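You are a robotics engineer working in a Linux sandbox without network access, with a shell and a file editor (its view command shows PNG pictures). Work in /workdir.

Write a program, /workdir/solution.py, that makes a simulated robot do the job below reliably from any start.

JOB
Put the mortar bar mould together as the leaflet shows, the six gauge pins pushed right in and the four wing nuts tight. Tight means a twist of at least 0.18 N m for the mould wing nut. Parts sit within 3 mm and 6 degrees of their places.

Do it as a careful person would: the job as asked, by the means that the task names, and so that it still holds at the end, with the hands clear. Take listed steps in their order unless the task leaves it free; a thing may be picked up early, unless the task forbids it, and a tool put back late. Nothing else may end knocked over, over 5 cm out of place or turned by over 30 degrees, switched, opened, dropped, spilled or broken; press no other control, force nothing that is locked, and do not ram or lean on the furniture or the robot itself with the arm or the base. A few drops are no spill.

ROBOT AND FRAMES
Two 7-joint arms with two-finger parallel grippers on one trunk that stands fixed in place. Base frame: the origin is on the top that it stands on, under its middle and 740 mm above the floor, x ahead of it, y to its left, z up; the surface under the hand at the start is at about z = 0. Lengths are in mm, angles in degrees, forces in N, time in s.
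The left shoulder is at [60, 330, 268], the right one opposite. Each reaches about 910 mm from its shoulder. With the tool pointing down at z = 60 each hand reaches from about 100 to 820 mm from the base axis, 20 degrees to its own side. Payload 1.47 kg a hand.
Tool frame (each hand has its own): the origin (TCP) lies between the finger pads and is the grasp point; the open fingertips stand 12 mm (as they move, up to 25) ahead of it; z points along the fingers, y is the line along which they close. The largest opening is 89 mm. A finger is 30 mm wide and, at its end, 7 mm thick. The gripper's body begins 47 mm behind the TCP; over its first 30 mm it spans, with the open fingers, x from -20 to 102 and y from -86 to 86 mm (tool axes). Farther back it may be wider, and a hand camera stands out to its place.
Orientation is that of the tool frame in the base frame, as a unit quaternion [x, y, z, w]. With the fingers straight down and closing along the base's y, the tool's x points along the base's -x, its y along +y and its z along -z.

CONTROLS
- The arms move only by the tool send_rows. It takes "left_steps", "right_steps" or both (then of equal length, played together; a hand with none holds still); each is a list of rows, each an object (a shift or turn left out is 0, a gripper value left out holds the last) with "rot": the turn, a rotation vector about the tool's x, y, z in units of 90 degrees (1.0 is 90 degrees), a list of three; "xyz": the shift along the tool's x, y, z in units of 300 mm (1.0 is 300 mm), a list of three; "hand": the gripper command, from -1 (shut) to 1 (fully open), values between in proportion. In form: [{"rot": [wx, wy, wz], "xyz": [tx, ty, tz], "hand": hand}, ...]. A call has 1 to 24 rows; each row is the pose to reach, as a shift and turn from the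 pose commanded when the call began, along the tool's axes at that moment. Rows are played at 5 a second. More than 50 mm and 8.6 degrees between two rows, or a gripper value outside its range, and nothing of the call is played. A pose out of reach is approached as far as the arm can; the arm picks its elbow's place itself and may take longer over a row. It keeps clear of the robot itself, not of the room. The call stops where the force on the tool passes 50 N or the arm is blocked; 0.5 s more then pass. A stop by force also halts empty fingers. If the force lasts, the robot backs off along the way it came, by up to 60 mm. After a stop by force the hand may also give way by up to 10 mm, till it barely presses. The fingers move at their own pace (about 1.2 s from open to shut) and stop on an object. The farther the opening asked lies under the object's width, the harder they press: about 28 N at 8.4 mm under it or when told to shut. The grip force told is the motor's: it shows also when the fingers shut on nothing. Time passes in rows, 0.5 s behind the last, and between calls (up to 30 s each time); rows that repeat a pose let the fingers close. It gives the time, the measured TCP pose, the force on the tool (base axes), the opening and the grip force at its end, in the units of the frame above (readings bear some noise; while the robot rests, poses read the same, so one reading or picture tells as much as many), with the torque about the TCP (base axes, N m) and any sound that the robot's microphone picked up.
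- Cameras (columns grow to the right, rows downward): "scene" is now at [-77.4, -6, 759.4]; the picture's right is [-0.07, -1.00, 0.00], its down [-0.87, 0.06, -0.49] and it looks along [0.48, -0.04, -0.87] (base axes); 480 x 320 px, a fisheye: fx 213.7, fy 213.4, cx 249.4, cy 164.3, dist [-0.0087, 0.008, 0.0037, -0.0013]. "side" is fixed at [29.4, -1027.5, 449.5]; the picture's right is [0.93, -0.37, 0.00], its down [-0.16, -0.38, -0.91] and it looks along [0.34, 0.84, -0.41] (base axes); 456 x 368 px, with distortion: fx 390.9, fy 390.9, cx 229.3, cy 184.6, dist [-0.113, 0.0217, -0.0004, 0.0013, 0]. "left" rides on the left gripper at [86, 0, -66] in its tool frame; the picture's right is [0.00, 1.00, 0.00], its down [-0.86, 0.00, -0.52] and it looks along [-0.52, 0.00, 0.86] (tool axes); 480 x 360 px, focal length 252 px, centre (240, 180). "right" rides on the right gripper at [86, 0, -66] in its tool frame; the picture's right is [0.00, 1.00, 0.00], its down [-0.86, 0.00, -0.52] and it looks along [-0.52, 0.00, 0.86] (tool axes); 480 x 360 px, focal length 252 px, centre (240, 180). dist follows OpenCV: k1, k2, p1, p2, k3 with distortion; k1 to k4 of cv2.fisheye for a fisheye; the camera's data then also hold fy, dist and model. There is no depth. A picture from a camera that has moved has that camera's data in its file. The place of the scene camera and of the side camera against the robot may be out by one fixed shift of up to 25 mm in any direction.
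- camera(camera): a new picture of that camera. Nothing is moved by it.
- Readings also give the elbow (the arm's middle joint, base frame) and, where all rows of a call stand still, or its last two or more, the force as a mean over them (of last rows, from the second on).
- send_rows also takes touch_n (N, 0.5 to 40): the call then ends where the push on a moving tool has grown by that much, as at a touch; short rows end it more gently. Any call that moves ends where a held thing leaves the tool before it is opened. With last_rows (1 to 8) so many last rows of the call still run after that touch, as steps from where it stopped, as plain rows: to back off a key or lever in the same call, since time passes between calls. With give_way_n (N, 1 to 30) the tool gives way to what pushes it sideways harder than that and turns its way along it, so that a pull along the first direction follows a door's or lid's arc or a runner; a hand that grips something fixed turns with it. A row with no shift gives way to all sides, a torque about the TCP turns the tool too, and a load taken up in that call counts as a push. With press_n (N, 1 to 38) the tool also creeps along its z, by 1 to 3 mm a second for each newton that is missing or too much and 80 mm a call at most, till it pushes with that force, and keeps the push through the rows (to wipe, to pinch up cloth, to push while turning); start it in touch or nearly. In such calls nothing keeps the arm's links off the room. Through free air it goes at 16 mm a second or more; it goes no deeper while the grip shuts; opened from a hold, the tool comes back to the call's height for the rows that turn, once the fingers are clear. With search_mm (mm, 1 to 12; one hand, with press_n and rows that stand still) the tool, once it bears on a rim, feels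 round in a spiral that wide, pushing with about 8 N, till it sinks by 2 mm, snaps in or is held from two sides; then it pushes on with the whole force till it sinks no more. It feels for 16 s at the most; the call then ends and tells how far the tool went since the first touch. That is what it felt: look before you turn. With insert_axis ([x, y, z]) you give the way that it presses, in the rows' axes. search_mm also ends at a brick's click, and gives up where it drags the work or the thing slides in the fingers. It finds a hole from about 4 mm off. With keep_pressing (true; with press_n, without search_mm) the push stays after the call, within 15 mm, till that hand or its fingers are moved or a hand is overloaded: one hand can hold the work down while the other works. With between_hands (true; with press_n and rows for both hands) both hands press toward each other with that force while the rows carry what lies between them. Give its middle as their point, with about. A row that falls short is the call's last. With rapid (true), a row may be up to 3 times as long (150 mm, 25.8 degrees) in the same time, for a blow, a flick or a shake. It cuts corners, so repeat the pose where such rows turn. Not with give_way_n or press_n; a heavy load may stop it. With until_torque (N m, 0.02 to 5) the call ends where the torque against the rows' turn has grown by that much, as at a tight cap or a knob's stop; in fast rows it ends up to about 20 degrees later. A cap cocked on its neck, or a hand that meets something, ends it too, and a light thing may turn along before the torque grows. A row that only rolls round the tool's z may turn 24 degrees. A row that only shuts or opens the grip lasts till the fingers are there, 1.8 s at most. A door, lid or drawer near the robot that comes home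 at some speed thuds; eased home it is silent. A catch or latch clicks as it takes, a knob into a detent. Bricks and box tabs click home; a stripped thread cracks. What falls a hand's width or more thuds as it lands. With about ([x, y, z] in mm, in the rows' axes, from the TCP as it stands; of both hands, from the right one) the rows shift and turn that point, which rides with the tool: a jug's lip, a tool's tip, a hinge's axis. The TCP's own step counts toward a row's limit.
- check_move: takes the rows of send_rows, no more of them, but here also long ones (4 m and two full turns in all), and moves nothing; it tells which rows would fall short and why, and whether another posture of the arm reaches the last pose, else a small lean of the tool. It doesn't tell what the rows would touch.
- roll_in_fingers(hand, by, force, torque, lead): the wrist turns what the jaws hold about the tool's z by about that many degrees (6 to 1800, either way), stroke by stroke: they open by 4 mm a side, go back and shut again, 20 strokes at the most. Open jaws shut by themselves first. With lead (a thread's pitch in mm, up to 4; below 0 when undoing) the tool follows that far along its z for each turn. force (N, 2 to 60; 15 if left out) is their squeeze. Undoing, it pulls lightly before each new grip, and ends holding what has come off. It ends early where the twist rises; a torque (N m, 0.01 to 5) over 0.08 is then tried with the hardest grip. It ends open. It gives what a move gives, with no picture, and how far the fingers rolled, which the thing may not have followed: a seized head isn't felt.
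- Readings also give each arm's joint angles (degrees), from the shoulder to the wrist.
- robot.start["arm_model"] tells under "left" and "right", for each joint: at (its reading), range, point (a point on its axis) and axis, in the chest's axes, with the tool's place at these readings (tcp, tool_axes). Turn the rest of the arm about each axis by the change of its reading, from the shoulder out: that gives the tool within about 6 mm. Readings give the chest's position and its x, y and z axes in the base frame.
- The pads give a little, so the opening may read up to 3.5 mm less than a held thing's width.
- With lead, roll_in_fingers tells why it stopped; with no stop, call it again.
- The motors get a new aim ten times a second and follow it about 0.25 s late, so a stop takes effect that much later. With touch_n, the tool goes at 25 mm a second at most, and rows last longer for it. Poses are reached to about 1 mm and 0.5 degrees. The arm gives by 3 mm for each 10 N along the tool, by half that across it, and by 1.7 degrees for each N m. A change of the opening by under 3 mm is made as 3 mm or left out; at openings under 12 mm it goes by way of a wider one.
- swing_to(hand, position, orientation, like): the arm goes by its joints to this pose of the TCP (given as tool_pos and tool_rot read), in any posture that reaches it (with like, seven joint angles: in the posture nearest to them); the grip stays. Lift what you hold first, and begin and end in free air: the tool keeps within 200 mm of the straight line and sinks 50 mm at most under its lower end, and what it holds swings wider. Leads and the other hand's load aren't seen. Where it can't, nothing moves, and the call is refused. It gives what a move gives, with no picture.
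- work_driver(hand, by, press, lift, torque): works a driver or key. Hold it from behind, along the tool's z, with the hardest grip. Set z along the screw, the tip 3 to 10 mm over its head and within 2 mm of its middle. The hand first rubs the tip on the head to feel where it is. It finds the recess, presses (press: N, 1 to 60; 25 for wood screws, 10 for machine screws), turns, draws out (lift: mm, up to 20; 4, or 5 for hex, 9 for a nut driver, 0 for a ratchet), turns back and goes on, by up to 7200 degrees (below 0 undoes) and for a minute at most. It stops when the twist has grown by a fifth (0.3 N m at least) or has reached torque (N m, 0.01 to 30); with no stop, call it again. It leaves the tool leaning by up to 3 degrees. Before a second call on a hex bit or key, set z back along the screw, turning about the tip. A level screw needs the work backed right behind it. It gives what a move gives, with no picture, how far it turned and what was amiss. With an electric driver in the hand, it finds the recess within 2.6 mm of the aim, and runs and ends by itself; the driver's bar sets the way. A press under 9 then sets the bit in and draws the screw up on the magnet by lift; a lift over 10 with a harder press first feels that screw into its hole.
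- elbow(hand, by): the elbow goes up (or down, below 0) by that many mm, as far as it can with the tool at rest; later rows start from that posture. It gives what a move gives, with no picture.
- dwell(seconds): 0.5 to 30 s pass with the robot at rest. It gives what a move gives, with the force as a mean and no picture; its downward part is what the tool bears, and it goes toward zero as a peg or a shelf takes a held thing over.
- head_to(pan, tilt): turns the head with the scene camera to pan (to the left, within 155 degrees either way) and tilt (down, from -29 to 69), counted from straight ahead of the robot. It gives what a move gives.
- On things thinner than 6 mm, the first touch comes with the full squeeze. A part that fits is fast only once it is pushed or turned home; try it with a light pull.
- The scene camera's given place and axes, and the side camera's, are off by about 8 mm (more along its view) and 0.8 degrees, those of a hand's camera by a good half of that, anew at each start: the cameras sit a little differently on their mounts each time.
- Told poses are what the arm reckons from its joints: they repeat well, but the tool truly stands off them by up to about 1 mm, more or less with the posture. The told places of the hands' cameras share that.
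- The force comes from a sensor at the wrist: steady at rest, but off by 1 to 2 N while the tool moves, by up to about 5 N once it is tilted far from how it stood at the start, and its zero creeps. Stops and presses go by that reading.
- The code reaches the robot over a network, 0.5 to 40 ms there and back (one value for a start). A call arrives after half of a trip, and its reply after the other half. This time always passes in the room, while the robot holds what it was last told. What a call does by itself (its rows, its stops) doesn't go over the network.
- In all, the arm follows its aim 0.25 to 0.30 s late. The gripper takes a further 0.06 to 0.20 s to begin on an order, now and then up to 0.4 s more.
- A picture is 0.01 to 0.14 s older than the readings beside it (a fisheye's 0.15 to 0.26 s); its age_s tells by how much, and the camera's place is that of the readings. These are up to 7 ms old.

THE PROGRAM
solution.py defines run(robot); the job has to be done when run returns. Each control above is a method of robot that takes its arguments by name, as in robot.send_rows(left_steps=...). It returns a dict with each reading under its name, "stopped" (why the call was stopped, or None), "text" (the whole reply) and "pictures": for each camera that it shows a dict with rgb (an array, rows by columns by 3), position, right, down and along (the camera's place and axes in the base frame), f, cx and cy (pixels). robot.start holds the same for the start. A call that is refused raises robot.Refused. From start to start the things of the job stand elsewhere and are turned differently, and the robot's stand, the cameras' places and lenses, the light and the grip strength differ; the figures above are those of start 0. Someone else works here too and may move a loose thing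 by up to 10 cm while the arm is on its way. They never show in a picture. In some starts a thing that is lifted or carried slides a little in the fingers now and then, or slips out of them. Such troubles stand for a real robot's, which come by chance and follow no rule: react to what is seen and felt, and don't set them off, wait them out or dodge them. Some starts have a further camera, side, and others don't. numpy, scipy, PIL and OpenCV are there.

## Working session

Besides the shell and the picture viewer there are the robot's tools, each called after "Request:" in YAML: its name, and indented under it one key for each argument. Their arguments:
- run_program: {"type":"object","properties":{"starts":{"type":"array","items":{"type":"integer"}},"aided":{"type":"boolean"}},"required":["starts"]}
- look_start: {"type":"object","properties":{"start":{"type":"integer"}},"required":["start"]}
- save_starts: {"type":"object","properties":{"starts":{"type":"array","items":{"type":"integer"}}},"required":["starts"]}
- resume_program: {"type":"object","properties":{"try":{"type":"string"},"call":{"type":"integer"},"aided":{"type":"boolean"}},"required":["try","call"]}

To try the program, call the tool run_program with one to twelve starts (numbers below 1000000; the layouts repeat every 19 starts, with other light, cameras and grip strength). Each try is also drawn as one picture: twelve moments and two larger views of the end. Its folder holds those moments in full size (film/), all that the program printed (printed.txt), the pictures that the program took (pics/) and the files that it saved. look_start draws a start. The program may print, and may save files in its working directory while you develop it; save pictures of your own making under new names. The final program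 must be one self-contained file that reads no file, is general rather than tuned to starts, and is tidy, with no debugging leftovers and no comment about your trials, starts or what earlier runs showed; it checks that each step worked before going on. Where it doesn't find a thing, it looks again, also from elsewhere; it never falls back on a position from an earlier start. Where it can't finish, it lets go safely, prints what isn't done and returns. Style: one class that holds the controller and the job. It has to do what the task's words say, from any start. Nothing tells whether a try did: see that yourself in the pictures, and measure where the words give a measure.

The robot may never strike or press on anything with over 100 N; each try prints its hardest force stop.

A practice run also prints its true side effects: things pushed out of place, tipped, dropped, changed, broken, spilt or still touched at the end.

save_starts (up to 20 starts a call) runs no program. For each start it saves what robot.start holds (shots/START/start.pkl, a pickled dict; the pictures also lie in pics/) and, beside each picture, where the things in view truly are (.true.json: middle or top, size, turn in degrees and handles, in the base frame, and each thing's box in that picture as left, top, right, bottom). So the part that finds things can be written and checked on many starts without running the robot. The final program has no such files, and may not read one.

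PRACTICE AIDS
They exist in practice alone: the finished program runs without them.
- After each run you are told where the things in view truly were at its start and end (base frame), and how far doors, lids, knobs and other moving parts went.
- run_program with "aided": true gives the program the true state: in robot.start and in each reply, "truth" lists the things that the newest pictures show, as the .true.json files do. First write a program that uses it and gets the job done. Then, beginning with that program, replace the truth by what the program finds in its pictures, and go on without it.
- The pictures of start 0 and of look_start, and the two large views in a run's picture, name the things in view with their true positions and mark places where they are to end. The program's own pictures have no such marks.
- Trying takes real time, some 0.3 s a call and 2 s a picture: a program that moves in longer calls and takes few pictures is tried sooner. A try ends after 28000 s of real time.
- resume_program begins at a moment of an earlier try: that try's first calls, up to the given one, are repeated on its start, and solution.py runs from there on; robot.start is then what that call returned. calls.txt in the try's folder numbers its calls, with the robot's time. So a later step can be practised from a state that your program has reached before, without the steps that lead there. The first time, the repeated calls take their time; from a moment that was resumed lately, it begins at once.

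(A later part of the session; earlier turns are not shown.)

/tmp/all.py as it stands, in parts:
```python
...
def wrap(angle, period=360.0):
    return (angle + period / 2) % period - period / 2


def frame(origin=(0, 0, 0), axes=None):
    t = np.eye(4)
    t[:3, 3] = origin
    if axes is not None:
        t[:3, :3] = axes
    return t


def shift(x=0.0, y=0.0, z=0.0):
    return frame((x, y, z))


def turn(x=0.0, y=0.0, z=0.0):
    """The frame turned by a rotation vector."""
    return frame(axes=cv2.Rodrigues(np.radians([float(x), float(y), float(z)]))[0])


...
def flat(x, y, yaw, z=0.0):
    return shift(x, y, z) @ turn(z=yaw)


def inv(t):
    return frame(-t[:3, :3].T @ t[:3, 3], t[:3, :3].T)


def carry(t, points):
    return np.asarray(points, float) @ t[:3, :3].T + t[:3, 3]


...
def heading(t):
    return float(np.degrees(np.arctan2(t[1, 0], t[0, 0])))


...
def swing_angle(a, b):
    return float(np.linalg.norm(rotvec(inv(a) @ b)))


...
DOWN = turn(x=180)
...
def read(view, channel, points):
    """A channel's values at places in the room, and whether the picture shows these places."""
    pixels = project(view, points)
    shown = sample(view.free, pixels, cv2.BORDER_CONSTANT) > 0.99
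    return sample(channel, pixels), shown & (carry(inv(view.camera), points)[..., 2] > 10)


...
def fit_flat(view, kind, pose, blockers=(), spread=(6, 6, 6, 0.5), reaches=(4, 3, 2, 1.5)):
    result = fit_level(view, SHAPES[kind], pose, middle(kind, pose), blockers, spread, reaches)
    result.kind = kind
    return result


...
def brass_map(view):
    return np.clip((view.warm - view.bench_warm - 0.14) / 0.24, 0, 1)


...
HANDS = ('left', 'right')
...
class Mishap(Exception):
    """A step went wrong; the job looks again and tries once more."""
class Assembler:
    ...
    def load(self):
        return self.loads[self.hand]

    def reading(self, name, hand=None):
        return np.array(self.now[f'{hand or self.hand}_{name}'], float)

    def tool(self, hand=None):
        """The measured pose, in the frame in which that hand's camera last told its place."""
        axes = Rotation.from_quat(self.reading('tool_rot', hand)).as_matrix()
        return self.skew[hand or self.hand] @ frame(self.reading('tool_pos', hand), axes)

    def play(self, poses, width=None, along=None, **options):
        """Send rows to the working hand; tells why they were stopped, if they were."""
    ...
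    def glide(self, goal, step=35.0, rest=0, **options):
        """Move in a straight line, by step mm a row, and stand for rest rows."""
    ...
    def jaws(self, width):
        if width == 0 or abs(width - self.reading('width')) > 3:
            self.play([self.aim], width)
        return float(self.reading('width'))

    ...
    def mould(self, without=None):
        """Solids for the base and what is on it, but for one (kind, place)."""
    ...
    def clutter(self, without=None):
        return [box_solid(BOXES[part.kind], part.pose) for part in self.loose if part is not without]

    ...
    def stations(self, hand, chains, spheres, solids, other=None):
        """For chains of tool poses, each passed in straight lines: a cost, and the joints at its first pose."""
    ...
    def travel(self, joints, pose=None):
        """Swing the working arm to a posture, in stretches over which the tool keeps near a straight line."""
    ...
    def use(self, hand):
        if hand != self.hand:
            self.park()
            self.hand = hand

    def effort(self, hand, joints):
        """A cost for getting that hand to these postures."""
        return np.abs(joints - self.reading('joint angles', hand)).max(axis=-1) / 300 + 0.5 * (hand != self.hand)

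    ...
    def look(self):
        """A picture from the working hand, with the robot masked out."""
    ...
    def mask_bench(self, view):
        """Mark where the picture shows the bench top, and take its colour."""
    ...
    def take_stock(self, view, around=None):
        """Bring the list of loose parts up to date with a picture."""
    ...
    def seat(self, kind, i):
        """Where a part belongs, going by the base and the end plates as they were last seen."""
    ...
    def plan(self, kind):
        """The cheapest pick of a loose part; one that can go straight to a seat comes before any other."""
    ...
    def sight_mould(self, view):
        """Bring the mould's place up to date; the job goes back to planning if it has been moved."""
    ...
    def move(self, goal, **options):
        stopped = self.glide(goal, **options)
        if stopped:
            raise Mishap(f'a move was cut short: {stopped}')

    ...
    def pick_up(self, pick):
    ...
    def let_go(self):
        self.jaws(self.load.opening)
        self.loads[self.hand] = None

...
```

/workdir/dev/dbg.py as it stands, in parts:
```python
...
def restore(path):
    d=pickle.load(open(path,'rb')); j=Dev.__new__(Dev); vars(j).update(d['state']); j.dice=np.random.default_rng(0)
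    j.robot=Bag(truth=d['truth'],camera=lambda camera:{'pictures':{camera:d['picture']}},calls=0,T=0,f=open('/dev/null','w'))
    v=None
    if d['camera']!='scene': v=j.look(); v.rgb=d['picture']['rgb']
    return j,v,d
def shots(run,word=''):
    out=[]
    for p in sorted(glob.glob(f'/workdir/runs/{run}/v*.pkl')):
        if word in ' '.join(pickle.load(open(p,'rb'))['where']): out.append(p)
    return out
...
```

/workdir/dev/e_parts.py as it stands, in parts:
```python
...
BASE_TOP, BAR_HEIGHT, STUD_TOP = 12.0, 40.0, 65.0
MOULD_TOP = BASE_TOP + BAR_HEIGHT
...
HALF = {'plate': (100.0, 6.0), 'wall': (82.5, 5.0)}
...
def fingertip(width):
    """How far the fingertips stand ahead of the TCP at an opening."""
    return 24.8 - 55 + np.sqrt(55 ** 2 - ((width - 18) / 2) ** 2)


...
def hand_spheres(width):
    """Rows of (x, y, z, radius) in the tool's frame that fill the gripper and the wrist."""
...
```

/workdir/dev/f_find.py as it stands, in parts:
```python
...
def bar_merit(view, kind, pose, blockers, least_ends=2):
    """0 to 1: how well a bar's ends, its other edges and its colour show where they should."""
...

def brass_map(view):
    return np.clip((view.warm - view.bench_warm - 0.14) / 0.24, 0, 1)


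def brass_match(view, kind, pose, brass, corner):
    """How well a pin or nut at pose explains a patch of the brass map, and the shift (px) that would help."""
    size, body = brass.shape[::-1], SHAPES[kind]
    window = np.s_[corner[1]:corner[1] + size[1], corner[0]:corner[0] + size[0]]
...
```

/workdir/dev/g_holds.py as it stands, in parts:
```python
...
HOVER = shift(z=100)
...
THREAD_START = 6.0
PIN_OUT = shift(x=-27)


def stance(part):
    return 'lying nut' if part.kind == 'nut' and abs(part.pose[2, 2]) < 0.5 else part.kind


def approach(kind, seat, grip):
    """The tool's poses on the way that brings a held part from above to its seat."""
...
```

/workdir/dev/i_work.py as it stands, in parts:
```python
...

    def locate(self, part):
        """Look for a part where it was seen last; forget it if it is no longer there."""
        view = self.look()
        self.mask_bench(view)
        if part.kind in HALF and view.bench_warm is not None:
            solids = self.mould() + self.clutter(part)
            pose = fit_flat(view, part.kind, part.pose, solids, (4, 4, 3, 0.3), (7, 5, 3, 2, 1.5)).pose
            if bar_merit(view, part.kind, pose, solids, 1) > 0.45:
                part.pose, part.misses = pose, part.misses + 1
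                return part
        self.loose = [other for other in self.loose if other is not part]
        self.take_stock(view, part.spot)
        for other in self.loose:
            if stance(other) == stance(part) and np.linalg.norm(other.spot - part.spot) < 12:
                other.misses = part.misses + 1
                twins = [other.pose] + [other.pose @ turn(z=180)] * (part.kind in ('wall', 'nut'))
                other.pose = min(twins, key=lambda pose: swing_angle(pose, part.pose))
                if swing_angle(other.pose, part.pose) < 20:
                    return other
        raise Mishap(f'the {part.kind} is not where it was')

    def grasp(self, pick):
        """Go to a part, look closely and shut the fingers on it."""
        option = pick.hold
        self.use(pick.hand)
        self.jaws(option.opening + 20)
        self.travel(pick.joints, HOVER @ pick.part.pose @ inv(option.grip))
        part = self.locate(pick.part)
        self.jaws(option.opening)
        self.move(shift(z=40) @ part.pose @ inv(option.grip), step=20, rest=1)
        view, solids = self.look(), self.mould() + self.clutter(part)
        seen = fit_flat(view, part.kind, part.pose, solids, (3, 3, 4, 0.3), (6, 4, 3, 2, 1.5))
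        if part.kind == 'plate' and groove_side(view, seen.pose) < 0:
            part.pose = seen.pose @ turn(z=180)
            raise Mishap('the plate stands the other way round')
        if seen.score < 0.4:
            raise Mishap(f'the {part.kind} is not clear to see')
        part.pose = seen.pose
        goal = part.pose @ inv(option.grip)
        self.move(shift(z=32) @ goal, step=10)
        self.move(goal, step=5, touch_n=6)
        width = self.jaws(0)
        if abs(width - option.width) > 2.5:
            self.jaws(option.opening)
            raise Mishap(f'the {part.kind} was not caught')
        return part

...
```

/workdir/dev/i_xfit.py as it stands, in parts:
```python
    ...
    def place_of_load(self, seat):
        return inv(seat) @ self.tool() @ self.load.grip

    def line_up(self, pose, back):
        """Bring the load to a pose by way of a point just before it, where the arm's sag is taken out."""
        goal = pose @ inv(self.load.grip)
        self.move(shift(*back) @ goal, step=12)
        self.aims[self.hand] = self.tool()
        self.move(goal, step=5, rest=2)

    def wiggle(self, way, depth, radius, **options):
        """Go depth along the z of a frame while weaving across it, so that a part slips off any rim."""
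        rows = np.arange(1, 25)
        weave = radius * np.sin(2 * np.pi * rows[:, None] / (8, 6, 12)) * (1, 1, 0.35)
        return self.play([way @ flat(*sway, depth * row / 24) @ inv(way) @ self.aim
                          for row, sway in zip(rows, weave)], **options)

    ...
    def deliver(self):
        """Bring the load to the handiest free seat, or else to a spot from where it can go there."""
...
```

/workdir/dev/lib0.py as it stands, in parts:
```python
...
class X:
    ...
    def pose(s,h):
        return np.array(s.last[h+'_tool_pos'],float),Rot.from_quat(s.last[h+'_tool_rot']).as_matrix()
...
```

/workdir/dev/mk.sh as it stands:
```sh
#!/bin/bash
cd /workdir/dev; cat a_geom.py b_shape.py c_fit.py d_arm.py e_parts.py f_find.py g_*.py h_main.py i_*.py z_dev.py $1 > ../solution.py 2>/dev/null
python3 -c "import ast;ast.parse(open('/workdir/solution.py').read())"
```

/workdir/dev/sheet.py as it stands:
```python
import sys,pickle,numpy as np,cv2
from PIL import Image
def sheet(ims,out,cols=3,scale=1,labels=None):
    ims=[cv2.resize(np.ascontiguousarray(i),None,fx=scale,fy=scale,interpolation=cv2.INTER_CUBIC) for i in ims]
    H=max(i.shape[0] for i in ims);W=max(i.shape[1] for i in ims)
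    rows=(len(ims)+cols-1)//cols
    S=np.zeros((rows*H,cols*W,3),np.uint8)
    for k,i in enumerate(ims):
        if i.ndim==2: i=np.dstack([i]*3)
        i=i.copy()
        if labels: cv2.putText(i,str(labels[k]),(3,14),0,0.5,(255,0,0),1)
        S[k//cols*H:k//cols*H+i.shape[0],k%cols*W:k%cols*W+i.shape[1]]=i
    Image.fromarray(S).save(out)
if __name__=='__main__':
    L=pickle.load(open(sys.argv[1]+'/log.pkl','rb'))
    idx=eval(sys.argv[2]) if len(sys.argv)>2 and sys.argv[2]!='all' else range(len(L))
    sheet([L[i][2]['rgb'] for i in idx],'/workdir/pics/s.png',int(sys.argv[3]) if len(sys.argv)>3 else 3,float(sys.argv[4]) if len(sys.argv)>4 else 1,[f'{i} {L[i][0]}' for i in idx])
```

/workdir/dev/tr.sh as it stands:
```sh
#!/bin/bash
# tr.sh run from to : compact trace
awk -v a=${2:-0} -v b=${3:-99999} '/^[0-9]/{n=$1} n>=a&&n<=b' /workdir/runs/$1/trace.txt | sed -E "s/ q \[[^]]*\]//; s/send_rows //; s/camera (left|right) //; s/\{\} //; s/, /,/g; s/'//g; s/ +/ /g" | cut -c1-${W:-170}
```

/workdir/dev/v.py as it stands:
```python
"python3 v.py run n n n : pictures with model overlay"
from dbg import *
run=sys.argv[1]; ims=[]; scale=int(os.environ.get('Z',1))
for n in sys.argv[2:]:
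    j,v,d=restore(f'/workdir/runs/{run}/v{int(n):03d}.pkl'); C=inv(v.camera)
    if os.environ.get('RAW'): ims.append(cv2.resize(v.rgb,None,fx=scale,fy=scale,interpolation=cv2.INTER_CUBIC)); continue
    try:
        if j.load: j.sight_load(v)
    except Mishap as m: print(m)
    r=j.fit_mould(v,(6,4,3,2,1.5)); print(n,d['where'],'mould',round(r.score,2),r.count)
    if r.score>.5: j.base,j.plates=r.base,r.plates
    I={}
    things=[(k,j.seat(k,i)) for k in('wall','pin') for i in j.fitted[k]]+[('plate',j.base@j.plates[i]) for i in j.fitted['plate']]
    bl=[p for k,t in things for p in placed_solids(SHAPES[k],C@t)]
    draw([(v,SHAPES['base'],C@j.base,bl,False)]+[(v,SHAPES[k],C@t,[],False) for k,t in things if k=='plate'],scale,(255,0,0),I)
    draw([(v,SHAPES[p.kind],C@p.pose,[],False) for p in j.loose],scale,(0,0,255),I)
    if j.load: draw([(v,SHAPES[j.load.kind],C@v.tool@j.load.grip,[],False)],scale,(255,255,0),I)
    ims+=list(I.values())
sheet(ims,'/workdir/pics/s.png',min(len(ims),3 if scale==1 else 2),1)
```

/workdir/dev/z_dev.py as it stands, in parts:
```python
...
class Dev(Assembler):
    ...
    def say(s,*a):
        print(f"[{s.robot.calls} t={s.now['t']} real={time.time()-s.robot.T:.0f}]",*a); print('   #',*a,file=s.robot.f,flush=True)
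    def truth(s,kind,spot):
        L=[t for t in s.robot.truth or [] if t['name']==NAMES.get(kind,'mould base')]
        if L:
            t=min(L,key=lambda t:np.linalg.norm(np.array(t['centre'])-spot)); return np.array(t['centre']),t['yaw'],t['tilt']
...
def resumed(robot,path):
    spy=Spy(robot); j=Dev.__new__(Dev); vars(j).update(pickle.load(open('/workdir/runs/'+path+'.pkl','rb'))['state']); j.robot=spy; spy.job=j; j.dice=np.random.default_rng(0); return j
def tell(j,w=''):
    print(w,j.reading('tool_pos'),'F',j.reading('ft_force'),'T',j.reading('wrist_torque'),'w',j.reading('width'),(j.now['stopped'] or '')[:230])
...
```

```bash
cd /workdir/dev; python3 - <<'E'
import pickle,glob
for p in sorted(glob.glob('/workdir/runs/023_start0/v*.pkl'))[-7:]:
    d=pickle.load(open(p,'rb')); print([ {k:v for k,v in t.items() if k not in('name','box','size')} for t in d['truth'] if t['name']=='gauge pin' and t['centre'][2]>20])
E
cat >> i_xfit.py <<'E'

    def feel_in(self, way, start, depth):
        """From start, work a small load along the z of way onto or into its seat; tells whether it went in."""
        for x, y in ((0, 0), (1.2, 0), (-1.2, 0), (0, 1.2), (0, -1.2)):
            self.line_up(way @ shift(x, y) @ inv(way) @ start, -4 * way[:3, 2])
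            self.wiggle(way, 4.5, 1.5, touch_n=8)
            for _ in range(4):
                left = depth - carry(inv(way), self.place_of_load(np.eye(4))[:3, 3])[2] + carry(inv(way), start[:3, 3])[2]
                if left < 1.5:
                    return True
                if left > depth - 3.5:
                    break
                self.wiggle(way, left + 1, 0.8, touch_n=6)
            self.wiggle(way, left - depth - 2, 0.5)
        return False

    def insert_pin(self, seat):
        self.move(approach('pin', seat, self.load.grip)[1], step=15)
        went_in = self.feel_in(seat @ turn(y=90), seat @ shift(x=-25.5), 24.5)
        if not went_in:
            raise Mishap('the pin did not go in')
        grip = self.load.grip
        self.let_go()
        self.push_pin(seat, inv(grip))

    def push_pin(self, seat, tool):
        """Push a pin home with the edge of the shut fingers; tool is their pose in the pin's frame."""
        edge = carry(tool, [(x, 0, fingertip(0) - z) for x in (-15.1, 15.1) for z in range(25)])
        home = seat @ shift(x=-16 - edge[np.abs(edge[:, 2]) < 6.5, 0].max()) @ tool
        inward = seat[:3, 0]
        self.move(shift(*-8 * inward) @ home, step=10)
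        self.jaws(0)
        stopped = self.glide(shift(*4 * inward) @ home, step=1, touch_n=7)
        short = (home - self.tool())[:3, 3] @ inward
        self.move(shift(*-8 * inward) @ home, step=10)
        self.move(shift(z=80) @ self.aim)
        print('   # pushed', short, bool(stopped), file=self.robot.f)

    def start_nut(self, seat):
        if not self.feel_in(seat @ DOWN, shift(z=STUD_TOP - MOULD_TOP + 1.5) @ seat, 8.5):
            raise Mishap('the nut did not go onto its stud')
        self.let_go()
        self.move(HOVER @ self.aim, step=20)

    def sight_nut(self, view, i):
        """The nut on a stud: how it is turned and how high it stands."""
        fits = [fit_flat(view, 'nut', self.seat('nut', i) @ flat(0, 0, yaw, height), (), (0.6, 0.6, 8, 2), (3, 2, 1.5))
                for yaw in range(0, 180, 15) for height in (0.5, THREAD_START - 0.5)]
        return max(fits, key=lambda found: found.score)

    def plan_turning(self, i):
        """The hand, and the half turn of its wrist over a stud, that are the least awkward."""
        plans = []
        for hand in HANDS:
            tools = [self.seat('nut', i) @ turn(z=yaw) @ TURNING for yaw in range(0, 360, 15)]
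            chains = [[HOVER @ tool] + [tool @ turn(z=roll) for roll in range(-10, 191, 25)] for tool in tools]
            costs, joints = self.stations(hand, chains, hand_spheres(NUT_CLEAR), self.mould(('nut', i)) + self.clutter())
            costs += self.effort(hand, joints)
            k = costs.argmin()
            plans.append(Bag(hand=hand, yaw=15 * k, joints=joints[k], cost=costs[k]))
        return min(plans, key=lambda plan: plan.cost)

    def roll(self, goal, angle, step=22.0, sink=0.0, **options):
        """Turn the tool about its own axis by angle, so that it ends at goal."""
        count = int(abs(angle) / step) + 1
        return self.play([goal @ turn(z=angle * (k / count - 1)) @ shift(z=sink * k / count)
                          for k in range(1, count + 1)], **options)
E
cat >> g_holds.py <<'E'
E
python3 - <<'E'
s=open('/workdir/dev/g_holds.py').read()
s=s.replace("PIN_OUT = shift(x=-27)\n","PIN_OUT = shift(x=-27)\nNUT_CLEAR = 48.0\nTURNING = shift(z=5.5 + fingertip(12)) @ DOWN\n")
open('/workdir/dev/g_holds.py','w').write(s)
E
cat > r5.py <<'E'
def run(robot):
    j=resumed(robot,'021_start0/v010'); j.now=robot.start; j.skew=dict(j.offsets); j.aims={h:j.tool(h) for h in HANDS}
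    def tru(kind,spot):
        aim=j.aim; v=j.look(); j.aims[j.hand]=aim; print('     truth',j.truth(kind,spot))
    for _ in range(2): j.pick_up(j.plan('pin')); j.deliver(); j.say(j.fitted)
    keep=j.loose; 
    for p in j.loose:
        if stance(p)=='nut': p.misses=3
    j.pick_up(j.plan('nut')); j.say(j.load.stance,j.load.pitch,j.hand); j.deliver(); j.say(j.fitted)
    i=list(j.fitted['nut'])[0]; p=j.plan_turning(i); print(p)
    S=lambda: j.seat('nut',i)@turn(z=p.yaw)@TURNING
    j.use(p.hand); j.jaws(NUT_CLEAR); j.travel(p.joints,HOVER@S()); v=j.look(); j.sight_mould(v); n=j.sight_nut(v,i); j.say(n.score,n.pose[:3,3],heading(n.pose),j.truth('nut',n.pose[:3,3]))
    first=(heading(S())-heading(n.pose)+10)%180-10; top=S()
    j.roll(HOVER@top@turn(z=first),first); j.move(shift(z=25)@top@turn(z=first),step=25); j.move(top@turn(z=first),step=5,touch_n=6)
    for k in range(16):
        j.jaws(0); tell(j,f'{k} shut')
        st=j.roll(top@turn(z=180),180-first,sink=1.2,until_torque=.1); tell(j,'  turned'); tru('nut',n.pose[:3,3]); first=0
        if st: break
        j.jaws(NUT_CLEAR); j.roll(top,-180)
    j.say('contact')
    for k in range(6):
        j.roll(j.aim@turn(z=4),4,step=1); tell(j,'  more'); tru('nut',n.pose[:3,3])
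        if abs(j.reading('wrist_torque')[2])>.45: break
    j.jaws(NUT_CLEAR); j.move(HOVER@j.aim); tru('nut',n.pose[:3,3])
E
./mk.sh r5.py
```

```text
[{'centre': [375.0, -2.0, 32.0], 'yaw': -98.0, 'tilt': 1, 'foot_top_z': [24.0, 39.0]}]
[{'centre': [375.0, -2.0, 32.0], 'yaw': -98.0, 'tilt': 1, 'foot_top_z': [25.0, 39.0]}]
[{'centre': [375.0, -1.0, 32.0], 'yaw': -98.0, 'tilt': 3, 'foot_top_z': [24.0, 40.0]}]
[{'centre': [375.0, -1.0, 32.0], 'yaw': -98.0, 'tilt': 4, 'foot_top_z': [24.0, 40.0]}]
[{'centre': [375.0, -2.0, 32.0], 'yaw': -98.0, 'tilt': 4, 'foot_top_z': [24.0, 39.0]}]
[{'centre': [375.0, -2.0, 32.0], 'yaw': -98.0, 'tilt': 4, 'foot_top_z': [24.0, 40.0]}]
[{'centre': [375.0, -2.0, 32.0], 'yaw': -98.0, 'tilt': 5, 'foot_top_z': [24.0, 39.0]}]
```

Request:
resume_program:
  try: "021_start0"
  call: 143
  aided: true

```text
start 0: the program crashed; ended at 265 s after 27 calls; force stops 0; side effects: none; picture: runs/024_start0/film.png
truly, at the start (base frame, mm): mould base middle [313.0, -81.0, 33.0], turned 82.0 degrees; end plate middle [260.0, 227.0, 20.0], turned -12.0 degrees; gauge pin middle [326.0, 273.0, 7.0], turned -171.0 degrees; gauge pin middle [471.0, 72.0, 7.0], turned -44.0 degrees; gauge pin middle [408.0, 101.0, 7.0], turned -147.0 degrees; mould wall middle [123.0, 64.0, 20.0], turned 114.0 degrees; mould wall middle [579.0, 220.0, 20.0], turned 80.0 degrees; end plate middle [135.0, -508.0, 20.0], turned 166.0 degrees; gauge pin middle [295.0, -392.0, 7.0], turned 110.0 degrees; gauge pin middle [484.0, -285.0, 7.0], turned -114.0 degrees; gauge pin middle [476.0, -349.0, 7.0], turned 177.0 degrees; mould wall middle [325.0, -512.0, 20.0], turned 71.0 degrees; mould wall middle [258.0, -277.0, 20.0], turned -16.0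 degrees; mould wing nut middle [478.0, -64.0, 6.0], turned -139.0 degrees; mould wing nut middle [421.0, 162.0, 11.0], turned -93.0 degrees; mould wing nut middle [489.0, -218.0, 6.0], turned 91.0 degrees
truly, at the end (base frame, mm): mould base middle [313.0, -81.0, 33.0], turned 82.0 degrees; end plate middle [325.0, 3.0, 32.0], turned -98.0 degrees; gauge pin middle [326.0, 273.0, 7.0], turned -171.0 degrees; gauge pin middle [374.0, -1.0, 32.0], turned -98.0 degrees; gauge pin middle [408.0, 101.0, 7.0], turned -147.0 degrees; mould wall middle [123.0, 64.0, 20.0], turned 114.0 degrees; mould wall middle [579.0, 220.0, 20.0], turned 80.0 degrees; end plate middle [301.0, -167.0, 32.0], turned 82.0 degrees; gauge pin middle [295.0, -392.0, 7.0], turned 110.0 degrees; gauge pin middle [484.0, -285.0, 7.0], turned -114.0 degrees; gauge pin middle [476.0, -349.0, 7.0], turned 177.0 degrees; mould wall middle [325.0, -512.0, 20.0], turned 71.0 degrees; mould wall middle [258.0, -277.0, 20.0], turned -16.0 degrees; mould wing nut middle [478.0, -64.0, 6.0], turned -139.0 degrees; mould wing nut middle [421.0, 162.0, 11.0], turned -93.0 degrees; mould wing nut middle [489.0, -218.0, 6.0], turned 91.0 degrees
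[24 t=259.4 real=49] {'plate': {0, 1}, 'wall': set(), 'pin': {3}, 'nut': set()}
Traceback (most recent call last):
  File "solution.py", line 1909, in run
    for _ in range(2): j.pick_up(j.plan('pin')); j.deliver(); j.say(j.fitted)
                       ~~~~~~~~~^^^^^^^^^^^^^^^
  File "solution.py", line 1659, in pick_up
    part = self.grasp(pick)
  File "solution.py", line 1638, in grasp
    part = self.locate(pick.part)
  File "solution.py", line 1630, in locate
    raise Mishap(f'the {part.kind} is not where it was')
<run_path>.Mishap: the pin is not where it was
```

```bash
cd /workdir/dev; ./tr.sh 024_start0 12 40; python3 - <<'E'
from dbg import *
p=sorted(glob.glob('/workdir/runs/024_start0/v*.pkl'))[-1]
j,v,d=restore(p); print(p)
for q in j.loose: print(q.kind,q.spot.round(),round(heading(q.pose)),round(q.trust,2))
print('--')
for q in j.take_stock(v): print(q.kind,q.spot.round(),round(heading(q.pose)),round(q.merit,2),q.whole,round(q.trust,2))
E
python3 v.py 024_start0 5
```

```text
12 swing_to right 0 t 235.7 [375.0,0.2,121.4] F [-0.2,-0.1,0.1] T [0.02,-0.02,-0.01] w 16.0 27.3 
13 v004 [_run_code,run,deliver]
 # load pin 0.75 112 [ 0.5 0. 0. 0.8 0.2 -0.5] err[ 0.3 -0. 0. ] yaw1.5 tilt1
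 # mould 0.71 666 [-0.52 0.92 -0.01 -0.13 0.08 -0.19 0.01 -0.05 -0.36 0.02] err[ 0. -1.4 -33.1] yaw0.1 tilt0
14 right 5 t 237.4 [380.2,46.2,81.7] F [-0.3,-0.3,0.1] T [0.05,-0.05,-0.01] w 16.0 27.6 
15 right 3 t 238.6 [381.0,48.5,49.2] F [-0.1,-0.4,0.0] T [0.05,-0.01,0.0] w 16.0 28.0 
16 right 3 t 239.7 [380.1,43.6,49.2] F [-0.3,-0.1,0.0] T [0.01,-0.04,-0.01] w 16.0 27.8 
17 right 24 {touch_n: 8} t 245.1 [378.6,39.3,50.1] F [-0.3,-0.2,-0.2] T [0.04,-0.04,-0.01] w 16.0 28.0 
18 right 24 {touch_n: 6} t 250.4 [375.9,18.6,49.8] F [-0.2,-0.1,-0.4] T [0.02,-0.02,-0.01] w 16.0 28.0 
19 right 1 t 251.6 [375.9,18.6,49.7] F [-0.1,0.0,0.0] T [0.0,-0.01,-0.01] w 32.3 0.0 
20 right 3 t 252.8 [379.2,40.2,49.4] F [-0.3,-0.5,0.1] T [0.08,-0.04,-0.01] w 32.3 0.0 
21 right 1 t 254.1 [378.9,40.0,49.2] F [-0.3,-0.3,0.1] T [0.04,-0.03,-0.01] w 0.0 22.6 
22 right 13 {touch_n: 7} t 257.5 [378.0,32.0,49.9] F [0.2,0.8,-0.2] T [0.06,0.0,0.0] w 0.0 22.4 stopped in row 13 (right hand): the force on the tool changed by as much a
23 right 1 t 258.3 [379.9,39.2,48.5] F [-0.2,-0.3,0.0] T [0.04,-0.02,-0.01] w 0.0 22.6 
24 right 3 t 259.4 [379.5,39.6,128.6] F [0.0,-0.4,0.0] T [0.06,0.01,-0.01] w 0.0 22.9 
 # pushed -0.2210776714754871 True
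 # {plate: {0,1},wall: set(),pin: {3},nut: set()}
25 right 1 t 262.3 [379.7,39.8,128.8] F [-0.1,-0.3,0.2] T [0.05,-0.01,-0.01] w 51.7 0.1 
26 swing_to right 0 t 264.8 [496.8,-349.4,124.6] F [-0.5,-0.3,-0.1] T [0.04,-0.06,-0.02] w 51.7 0.0 
27 v005 [pick_up,grasp,locate]
/workdir/runs/024_start0/v005.pkl
pin [324. 273.   7.] -167 0.84
nut [477. -63.   6.] -141 0.75
wall [ 257. -276.   20.] -16 0.84
nut [ 530. -156.    6.] 75 0.76
wall [122.  66.  20.] -66 0.5
wall [578. 221.  20.] 81 0.54
wall [ 324. -511.   20.] 71 0.74
pin [ 475. -348.    7.] 173 0.89
pin [ 481. -285.    7.] -120 0.71
nut [ 488. -217.    6.] 91 0.8
pin [ 295. -391.    7.] 108 0.87
nut [421. 161.  11.] 86 0.83
pin [407. 101.   7.] -151 0.85
--
wall [ 256. -279.   20.] 165 0.66 True 0.58
nut [ 528. -164.   11.] 120 0.74 False 0.0
pin [ 482. -285.    7.] -115 0.68 True 0.68
nut [ 487. -217.    6.] 92 0.73 True 0.73
5 ['pick_up', 'grasp', 'locate'] mould 0.5 194
```

View /workdir/pics/s.png

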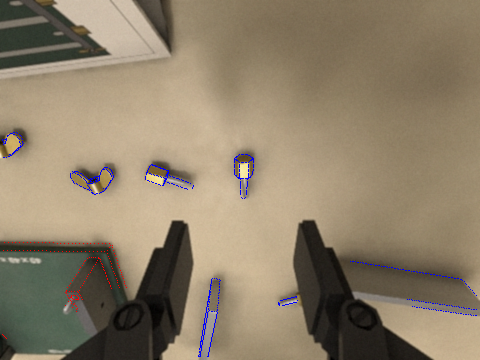

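```bash
cd /workdir/dev; python3 - <<'E'
from dbg import *
j,v,d=restore('/workdir/runs/024_start0/v005.pkl'); j.mask_bench(v)
q=[q for q in j.loose if abs(q.spot[1]+348)<3][0]
r=fit_flat(v,'pin',q.pose,(),(3,3,6,.3),(5,3,2,1.5)); print(r.score,r.count,r.x)
W=np.s_[140:210,130:280]
a=cv2.resize(v.rgb[W],None,fx=6,fy=6,interpolation=cv2.INTER_NEAREST); b=cv2.resize((brass_map(v)[W]*255).astype(np.uint8),None,fx=6,fy=6,interpolation=cv2.INTER_NEAREST)
sheet([a,np.dstack([b]*3)],'/workdir/pics/s.png',1,1)
print(v.bench_warm, v.rgb[160:178:2,243], v.rgb[150,200])
E
```

```text
0.8184214308692971 151 [-0.36 -1.04  3.29  0.01]
0.3040022850036621 [[ 97  74  29]
 [157 136  77]
 [231 215 143]
 [242 228 153]
 [243 231 159]
 [247 236 165]
 [246 236 166]
 [245 233 164]
 [242 230 158]] [196 176 146]
```

View /workdir/pics/s.png

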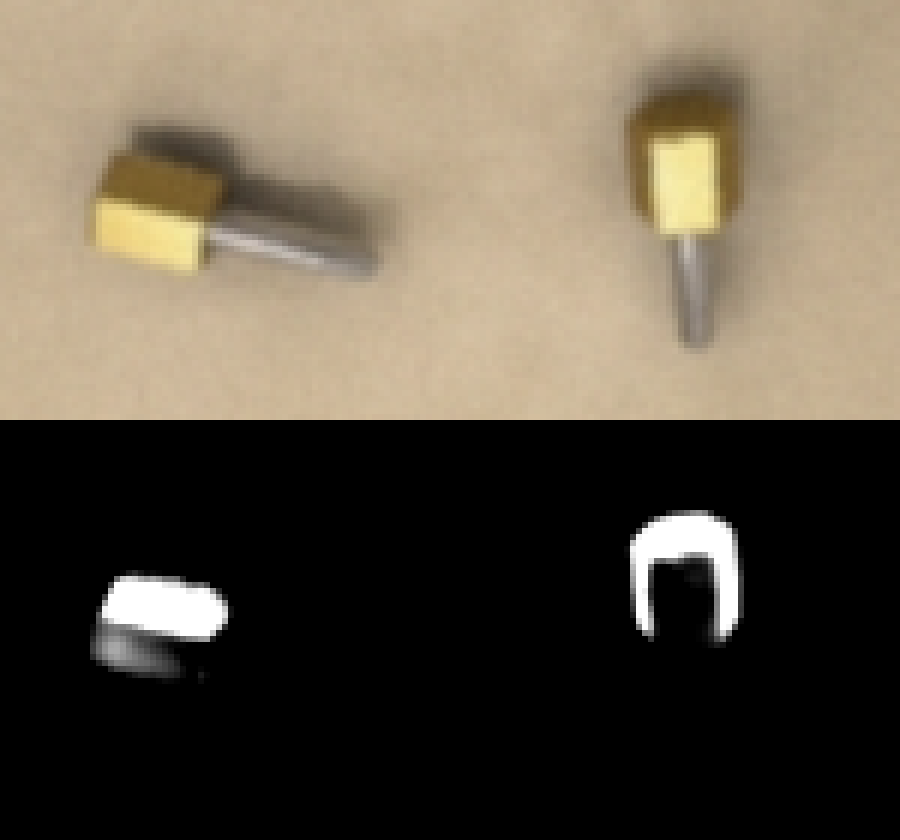

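```bash
cd /workdir/dev; python3 - <<'E'
s=open('f_find.py').read()
s=s.replace('''def brass_map(view):
    return np.clip((view.warm - view.bench_warm - 0.14) / 0.24, 0, 1)
''','''def brass_map(view):
    """0 to 1: much warmer than the bench, or glaring pale yellow next to such a spot."""
    brass = np.clip((view.warm - view.bench_warm - 0.14) / 0.24, 0, 1)
    around = cv2.medianBlur(np.clip(view.light * 45, 0, 255).astype(np.uint8), 41) / 45
    glare = np.clip((view.light - around - 0.07) / 0.08, 0, 1) * np.clip((view.warm / view.bench_warm - 0.5) * 3, 0, 1)
    return np.maximum(brass, glare * ndimage.binary_dilation(brass > 0.5, iterations=7))
''')
open('f_find.py','w').write(s)
s=open('i_work.py').read()
a=s.index("    def locate"); b=s.index("    def grasp")
s=s[:a]+'''    def locate(self, part):
        """Look for a part where it was seen last; forget it if it is no longer there."""
        view, solids = self.look(), self.mould() + self.clutter(part)
        self.mask_bench(view)
        part.misses += 1
        seen = fit_flat(view, part.kind, part.pose, solids, (4, 4, 4, 0.3), (7, 5, 3, 2, 1.5))
        if part.kind in HALF and view.bench_warm and bar_merit(view, part.kind, seen.pose, solids, 1) > 0.45:
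            part.pose = seen.pose
            return part
        self.loose = [other for other in self.loose if other is not part]
        self.take_stock(view, part.spot)
        other = next((other for other in self.loose if np.linalg.norm(other.spot - part.spot) < 12), None)
        if other is None and part.kind not in HALF and seen.score > 0.65:
            part.pose = seen.pose
            self.loose.append(part)
            return part
        if other is not None and stance(other) == stance(part):
            twins = [other.pose] + [other.pose @ turn(z=180)] * (part.kind in ('wall', 'nut'))
            other.pose, other.misses = min(twins, key=lambda pose: swing_angle(pose, part.pose)), part.misses
            if swing_angle(other.pose, part.pose) < 20:
                return other
        raise Mishap(f'the {part.kind} is not where it was')

'''+s[b:]
open('i_work.py','w').write(s)
E
python3 - <<'E'
import sys; sys.path.insert(0,'/workdir/dev')
from dbg import *
import time
for run in ('024_start0','009_start5','009_start11','015_start0'):
  for p in shots(run,'search')+shots(run,'locate'):
    try: j,v,d=restore(p)
    except Exception as e: print(p,'skip',e); break
    out=[]
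    for q in j.take_stock(v):
        if q.kind in('pin','nut') and q.trust>0:
            t=j.truth(q.kind,q.spot); e=np.linalg.norm((q.spot-t[0])[:2]) if t else 99
            out.append(f"{stance(q)[:3]}{q.merit:.2f}"+(f"/{e:.0f}/{wrap(heading(q.pose)-t[1],360 if q.kind=='pin' else 180):.0f}" if e<20 else '/?'))
    print(p[14:],round(v.bench_warm,2),*out)
E
./mk.sh r5.py
```

```text
024_start0/v001.pkl 0.3 nut0.83/1/-1 pin0.85/1/-4 pin0.84/1/-2
024_start0/v005.pkl 0.3 pin0.92/2/-0 pin0.86/2/-1 lyi0.79/2/1
/workdir/runs/009_start5/v010.pkl skip 'Dev' object has no attribute 'offsets'
/workdir/runs/009_start11/v010.pkl skip 'Dev' object has no attribute 'offsets'
015_start0/v010.pkl 0.29 pin0.89/2/4 nut0.75/1/0 pin0.93/2/-2 pin0.88/1/1 lyi0.88/1/-2 lyi0.89/? lyi0.86/3/-0 pin0.81/3/1
015_start0/v011.pkl 0.3 pin0.89/2/1 pin0.91/1/4 pin0.81/3/-5 lyi0.90/2/-1 lyi0.89/?
015_start0/v012.pkl 0.29
015_start0/v013.pkl 0.29 pin0.84/1/6
015_start0/v014.pkl 0.31 pin0.93/1/2 pin0.76/3/-6 lyi0.89/2/-0
015_start0/v015.pkl 0.3 pin0.91/2/1
015_start0/v016.pkl 0.3 pin0.86/2/5 nut0.90/1/1 pin0.90/1/4 pin0.62/1/-1 lyi0.68/1/1 lyi0.70/?
015_start0/v025.pkl 0.29 pin0.80/5/-6 pin0.55/6/-5 pin0.43/8/2
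```

Request:
resume_program:
  try: "021_start0"
  call: 143
  aided: true

```text
start 0: the program ran to its end; ended at 475 s after 152 calls; force stops 0; side effects: none; picture: runs/025_start0/film.png
truly, at the start (base frame, mm): mould base middle [313.0, -81.0, 33.0], turned 82.0 degrees; end plate middle [260.0, 227.0, 20.0], turned -12.0 degrees; gauge pin middle [326.0, 273.0, 7.0], turned -171.0 degrees; gauge pin middle [471.0, 72.0, 7.0], turned -44.0 degrees; gauge pin middle [408.0, 101.0, 7.0], turned -147.0 degrees; mould wall middle [123.0, 64.0, 20.0], turned 114.0 degrees; mould wall middle [579.0, 220.0, 20.0], turned 80.0 degrees; end plate middle [135.0, -508.0, 20.0], turned 166.0 degrees; gauge pin middle [295.0, -392.0, 7.0], turned 110.0 degrees; gauge pin middle [484.0, -285.0, 7.0], turned -114.0 degrees; gauge pin middle [476.0, -349.0, 7.0], turned 177.0 degrees; mould wall middle [325.0, -512.0, 20.0], turned 71.0 degrees; mould wall middle [258.0, -277.0, 20.0], turned -16.0 degrees; mould wing nut middle [478.0, -64.0, 6.0], turned -139.0 degrees; mould wing nut middle [421.0, 162.0, 11.0], turned -93.0 degrees; mould wing nut middle [489.0, -218.0, 6.0], turned 91.0 degrees
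truly, at the end (base frame, mm): mould base middle [313.0, -82.0, 33.0], turned 82.0 degrees; end plate middle [325.0, 3.0, 32.0], turned -98.0 degrees; gauge pin middle [326.0, 273.0, 7.0], turned -171.0 degrees; gauge pin middle [374.0, -1.0, 32.0], turned -98.0 degrees; gauge pin middle [408.0, 101.0, 7.0], turned -147.0 degrees; mould wall middle [123.0, 64.0, 20.0], turned 114.0 degrees; mould wall middle [579.0, 220.0, 20.0], turned 80.0 degrees; end plate middle [301.0, -167.0, 32.0], turned 82.0 degrees; gauge pin middle [295.0, -392.0, 7.0], turned 110.0 degrees; gauge pin middle [484.0, -285.0, 7.0], turned -114.0 degrees; gauge pin middle [325.0, 6.0, 32.0], turned -98.0 degrees; mould wall middle [325.0, -512.0, 20.0], turned 71.0 degrees; mould wall middle [258.0, -277.0, 20.0], turned -16.0 degrees; mould wing nut middle [478.0, -64.0, 6.0], turned -139.0 degrees; mould wing nut middle [421.0, 162.0, 11.0], turned -93.0 degrees; mould wing nut middle [415.0, -9.0, 63.0], turned -170.0 degrees
2.9 2.1 0.1] T [ 0.07 -0.06 -0.03] w 12.0 
  turned [414.3  -9.5  79.3] F [0.7 3.2 1.2] T [ 0.06 -0.02  0.01] w 12.0 
     truth (array([415.,  -9.,  66.]), -38.0, 0)
6 shut [414.6 -10.2  80.1] F [1.7 1.4 0.3] T [ 0.08 -0.07 -0.04] w 12.0 
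  turned [414.2  -9.7  79.6] F [1.1 3.7 0.5] T [ 0.08 -0.01  0.  ] w 12.0 
     truth (array([415.,  -9.,  65.]), 142.0, 0)
7 shut [414.8 -10.3  80.1] F [2.1 1.7 0. ] T [ 0.05 -0.04 -0.03] w 12.0 
  turned [414.1  -9.5  79.3] F [0.6 3.9 0.3] T [ 0.19 -0.06  0.01] w 12.0 
     truth (array([415.,  -9.,  65.]), -38.0, 0)
8 shut [414.5 -10.2  80.5] F [1.8 1.5 0.5] T [ 0.07 -0.06 -0.04] w 12.0 
  turned [414.4  -9.6  79.9] F [1.4 3.5 0.3] T [ 0.07 -0.02  0.01] w 12.0 
     truth (array([415.,  -9.,  64.]), 142.0, 0)
9 shut [414.9 -10.3  80.7] F [ 2.2  1.5 -0.3] T [ 0.06 -0.04 -0.02] w 12.0 
  turned [414.1  -9.4  79.8] F [1.5 3.9 0.6] T [ 0.1  -0.01  0.01] w 12.0 
     truth (array([415.,  -9.,  64.]), -38.0, 0)
10 shut [414.8 -10.1  80.4] F [1.7 1.1 0.1] T [ 0.07 -0.09 -0.01] w 12.0 
  turned [414.4  -9.7  79.6] F [0.5 2.7 1.4] T [ 0.01 -0.01  0.  ] w 12.0 
     truth (array([415.,  -9.,  63.]), 142.0, 0)
11 shut [414.6 -10.5  80.2] F [1.9 1.5 0. ] T [ 0.09 -0.09 -0.04] w 12.0 
  turned [414.1  -9.6  79.6] F [1.1 4.2 0.4] T [ 0.03 -0.02  0.01] w 12.0 
     truth (array([415.,  -9.,  63.]), -38.0, 0)
12 shut [414.6 -10.   80.6] F [2.  1.5 0.1] T [ 0.09 -0.08 -0.04] w 12.0 
  turned [414.2  -9.9  80.2] F [-0.2  1.2  0.7] T [ 0.1  -0.06 -0.11] w 12.5 stopped in row 8 (right hand): the torque grew by the amount asked; the commanded pose is now the measured one
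     truth (array([415.,  -9.,  63.]), -163.0, 0)
[137 t=462.8 real=385] contact
  more [414.1 -10.1  80.2] F [-0.6 -0.3  0.2] T [ 0.05 -0.07  0.  ] w 12.5 
     truth (array([415.,  -9.,  63.]), -163.0, 0)
  more [414.1 -10.1  80.2] F [-0.5 -0.1  0. ] T [ 0.02 -0.06 -0.01] w 12.5 
     truth (array([415.,  -9.,  63.]), -163.0, 0)
  more [414.  -10.1  80.1] F [-0.2 -0.3  0.2] T [ 0.08 -0.01 -0.05] w 12.0 
     truth (array([415.,  -9.,  63.]), -163.0, 0)
  more [414.2 -10.1  80.1] F [ 0.1 -0.4  0. ] T [ 0.09 -0.08  0.23] w 12.0 
     truth (array([415.,  -9.,  63.]), -163.0, 0)
  more [414.2 -10.   80.1] F [-0.3 -1.   0.5] T [ 0.17 -0.03  0.34] w 12.5 
     truth (array([415.,  -9.,  63.]), -166.0, 0)
  more [414.2 -10.1  80.1] F [1.  0.1 0.1] T [ 0.06 -0.14  0.33] w 12.5 
     truth (array([415.,  -9.,  63.]), -170.0, 0)
     truth (array([415.,  -9.,  63.]), -170.0, 0)
```

```bash
cd /workdir/dev; head -12 ../runs/025_start0/printed.txt | cut -c1-220; ./tr.sh 025_start0 46 75; ./tr.sh 025_start0 134 152
```

```text
[24 t=260.9 real=36] {'plate': {0, 1}, 'wall': set(), 'pin': {3}, 'nut': set()}
[48 t=303.4 real=76] {'plate': {0, 1}, 'wall': set(), 'pin': {3, 4}, 'nut': set()}
[59 t=326.1 real=107] lying nut -12 right
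[68 t=349.1 real=150] {'plate': {0, 1}, 'wall': set(), 'pin': {3, 4}, 'nut': {2}}
namespace(hand='right', yaw=np.int64(45), joints=array([ 42.17,   4.38,   0.  , 119.63,   0.01,  56.  , -84.87]), cost=np.float64(0.5802519682900862))
[71 t=352.4 real=154] 0.7630657725847382 [415.09  -9.55  57.54] -143.31379721086458 (array([415.,  -9.,  69.]), -143.0, 0)
0 shut [413.9 -10.5  79.9] F [-1.3  1.3 -0.1] T [ 0.07  0.   -0.01] w 12.5 
  turned [414.   -9.2  79.3] F [-0.2  3.5  0.4] T [0.18 0.   0.02] w 12.5 
     truth (array([415.,  -9.,  68.]), 128.0, 0)
1 shut [415.  -10.4  80.1] F [1.8 1.2 0. ] T [ 0.1  -0.06 -0.02] w 12.5 
  turned [414.1  -9.1  79.6] F [1.2 4.2 0.4] T [ 0.1  -0.01  0.02] w 12.5 
     truth (array([415.,  -9.,  68.]), -51.0, 0)
46 right 13 {touch_n: 7} t 301.4 [329.1,39.1,50.3] F [0.0,0.7,0.2] T [0.06,-0.02,-0.01] w 0.0 21.9 stopped in row 13 (right hand): the force on the tool changed by as muc
47 right 1 t 302.1 [329.3,45.6,48.7] F [-0.3,-0.3,0.1] T [0.06,-0.05,-0.02] w 0.0 20.1 
48 right 3 t 303.4 [329.3,46.8,129.1] F [-0.1,-0.1,0.0] T [0.02,-0.02,-0.01] w 0.0 19.5 
 # pushed 0.8256815011899181 True
 # {plate: {0,1},wall: set(),pin: {3,4},nut: set()}
49 right 1 t 314.5 [329.3,46.8,128.7] F [-0.2,-0.2,0.1] T [0.03,-0.03,-0.02] w 70.4 0.0 
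50 swing_to right 0 t 316.1 [489.7,-217.9,125.5] F [0.2,0.0,0.1] T [0.01,0.03,-0.02] w 70.4 0.1 
51 v009 [pick_up,grasp,locate]
52 right 1 t 317.7 [490.1,-217.5,125.4] F [-0.1,-0.2,0.1] T [0.03,-0.01,-0.02] w 50.4 0.0 
53 right 5 t 319.3 [488.6,-216.7,65.6] F [-0.1,0.0,0.1] T [0.01,-0.01,-0.02] w 50.4 0.0 
54 v010 [run,pick_up,grasp]
55 right 1 t 320.1 [488.7,-218.9,57.5] F [-0.1,-0.3,0.2] T [0.06,-0.02,-0.01] w 50.4 0.2 
56 right 7 {touch_n: 6} t 322.0 [489.1,-219.0,24.8] F [-0.1,-0.2,0.1] T [0.04,-0.02,-0.02] w 50.4 0.1 
57 right 1 t 324.2 [489.5,-219.3,25.9] F [-1.2,-0.3,3.1] T [0.04,-0.06,-0.02] w 36.0 28.0 
58 right 7 t 326.1 [488.9,-218.4,124.6] F [-0.2,-0.4,0.0] T [0.07,-0.04,-0.03] w 36.0 27.1 
59 v011 [_run_code,run,pick_up]
 # load nut 0.61 156 [-0.3 0.3 -0. -0.3 -0.6 -3.2] err[-1.5 -0. -0.2] yaw2.2 tilt90
 # lying nut -12 right
60 swing_to right 0 t 330.1 [444.5,-54.2,237.5] F [-0.8,0.1,0.7] T [-0.07,-0.1,-0.08] w 36.0 28.0 
61 swing_to right 0 t 331.6 [427.8,-28.0,169.0] F [-0.4,-0.3,0.9] T [-0.11,-0.1,-0.08] w 36.0 28.2 
62 v012 [_run_code,run,deliver]
 # load nut 0.78 155 [-0.1 0.3 -0. -0.4 0.4 0.4] err[-0.7 0.4 -0.7] yaw-0.3 tilt2
 # mould 0.75 442 [ 1.64 0.51 -0.11 -0.1 0. 0. 0. 0.13 0.03 -0.05] err[ -1. -0.8 -33.1] yaw0.0 tilt0
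63 right 8 t 333.9 [427.2,-26.9,83.0] F [-0.2,-0.1,0.6] T [-0.07,-0.06,-0.05] w 36.0 28.2 
64 right 3 t 335.1 [425.5,-26.6,78.5] F [-0.5,-0.3,0.6] T [-0.07,-0.08,-0.09] w 36.0 28.1 
65 right 24 {touch_n: 8} t 340.4 [426.8,-26.4,74.5] F [1.1,0.6,0.6] T [-0.06,-0.07,-0.07] w 36.0 27.0 
66 right 24 {touch_n: 6} t 345.8 [426.8,-25.9,70.1] F [2.7,1.9,2.9] T [-0.02,-0.07,-0.08] w 36.0 27.7 
67 right 1 t 347.4 [426.8,-25.9,70.0] F [-0.2,-0.2,0.6] T [-0.06,-0.06,-0.05] w 50.0 0.1 
68 right 6 t 349.1 [426.5,-26.2,169.2] F [-0.2,-0.3,0.6] T [-0.06,-0.04,-0.06] w 50.0 0.0 
 # {plate: {0,1},wall: set(),pin: {3,4},nut: {2}}
69 swing_to right 0 t 351.0 [382.3,-37.9,127.8] F [-0.3,-0.3,0.2] T [0.04,-0.03,-0.05] w 50.0 0.0 
70 swing_to right 0 t 352.4 [414.2,-9.2,179.7] F [-0.1,-0.5,0.0] T [0.07,0.0,-0.02] w 50.0 0.1 
71 v013 [_run_module_as_main,_run_code,run]
 # mould 0.70 730 [-0.73 -0.74 0.13 -0.26 -0.04 -0.09 0.05 0.13 -0.26 0.02] err[ -0.3 -1.6 -33.3] yaw0.2 tilt0
 # 0.7630657725847382 [415.09 -9.55 57.54] -143.31379721086458 (array([415., -9., 69.]),-143.0,0)
72 right 5 t 354.2 [414.3,-11.0,179.5] F [-0.2,-0.4,0.1] T [0.06,-0.02,-0.02] w 50.0 0.0 
73 right 4 t 355.6 [414.3,-11.0,104.8] F [-0.2,-0.1,0.0] T [0.01,-0.03,-0.01] w 50.0 0.0 
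74 right 6 {touch_n: 6} t 357.5 [414.2,-11.0,79.8] F [-0.1,-0.1,0.1] T [0.02,-0.01,-0.02] w 50.0 0.1 
75 right 1 t 359.1 [413.9,-10.5,79.9] F [-1.3,1.3,-0.1] T [0.07,0.0,-0.01] w 12.5 28.1 
134 right 9 t 459.3 [413.8,-10.7,79.5] F [-0.3,-0.3,0.2] T [0.04,-0.04,-0.02] w 48.0 0.0 
135 right 1 t 460.9 [414.6,-10.0,80.6] F [2.0,1.5,0.1] T [0.09,-0.08,-0.04] w 12.0 27.6 
136 right 9 {until_torque: 0.1} t 462.8 [414.2,-9.9,80.2] F [-0.2,1.2,0.7] T [0.1,-0.06,-0.11] w 12.5 27.2 stopped in row 8 (right hand): the torque grew by the amount as
137 v026 [_run_code,run,tru]
 # contact
138 right 5 t 464.4 [414.1,-10.1,80.2] F [-0.6,-0.3,0.2] T [0.05,-0.07,0.0] w 12.5 27.9 
139 v027 [_run_code,run,tru]
140 right 5 t 465.9 [414.1,-10.1,80.2] F [-0.5,-0.1,0.0] T [0.02,-0.06,-0.01] w 12.5 27.9 
141 v028 [_run_code,run,tru]
142 right 5 t 467.5 [414.0,-10.1,80.1] F [-0.2,-0.3,0.2] T [0.08,-0.01,-0.05] w 12.0 27.4 
143 v029 [_run_code,run,tru]
144 right 5 t 469.1 [414.2,-10.1,80.1] F [0.1,-0.4,0.0] T [0.09,-0.08,0.23] w 12.0 27.8 
145 v030 [_run_code,run,tru]
146 right 5 t 470.7 [414.2,-10.0,80.1] F [-0.3,-1.0,0.5] T [0.17,-0.03,0.34] w 12.5 28.0 
147 v031 [_run_code,run,tru]
148 right 5 t 472.2 [414.2,-10.1,80.1] F [1.0,0.1,0.1] T [0.06,-0.14,0.33] w 12.5 28.1 
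149 v032 [_run_code,run,tru]
150 right 1 t 473.6 [414.2,-10.1,80.1] F [-0.2,-0.4,-0.1] T [0.06,-0.03,-0.04] w 48.0 0.1 
151 right 3 t 474.8 [414.1,-9.7,180.6] F [-0.1,-0.6,-0.4] T [0.09,-0.01,-0.04] w 48.0 0.1 
152 v033 [_run_code,run,tru]
```

```bash
cd /workdir/dev; cat > r6.py <<'E'
def run(robot):
    j=resumed(robot,'025_start0/v026'); j.now=robot.start; j.aims={h:j.tool(h) for h in HANDS}
    h0=heading(j.tool())
    def tru():
        aim=j.aim; v=j.look(); j.aims[j.hand]=aim; return j.truth('nut',j.tool()[:3,3])
    j.roll(j.aim@turn(z=95),95,step=10,sink=1,until_torque=.1)
    for k in range(26):
        j.play([j.aim@turn(z=a) for a in (1,2,3,4,4,4,4)])
        print(round(wrap(h0-heading(j.tool()),720)%360),j.reading('wrist_torque')[2],j.reading('width'),tru()[1],[l for l in j.now['text'].split('\n') if 'sound' in l or 'crack' in l])
E
./mk.sh r6.py
```

```text
(no output)
```

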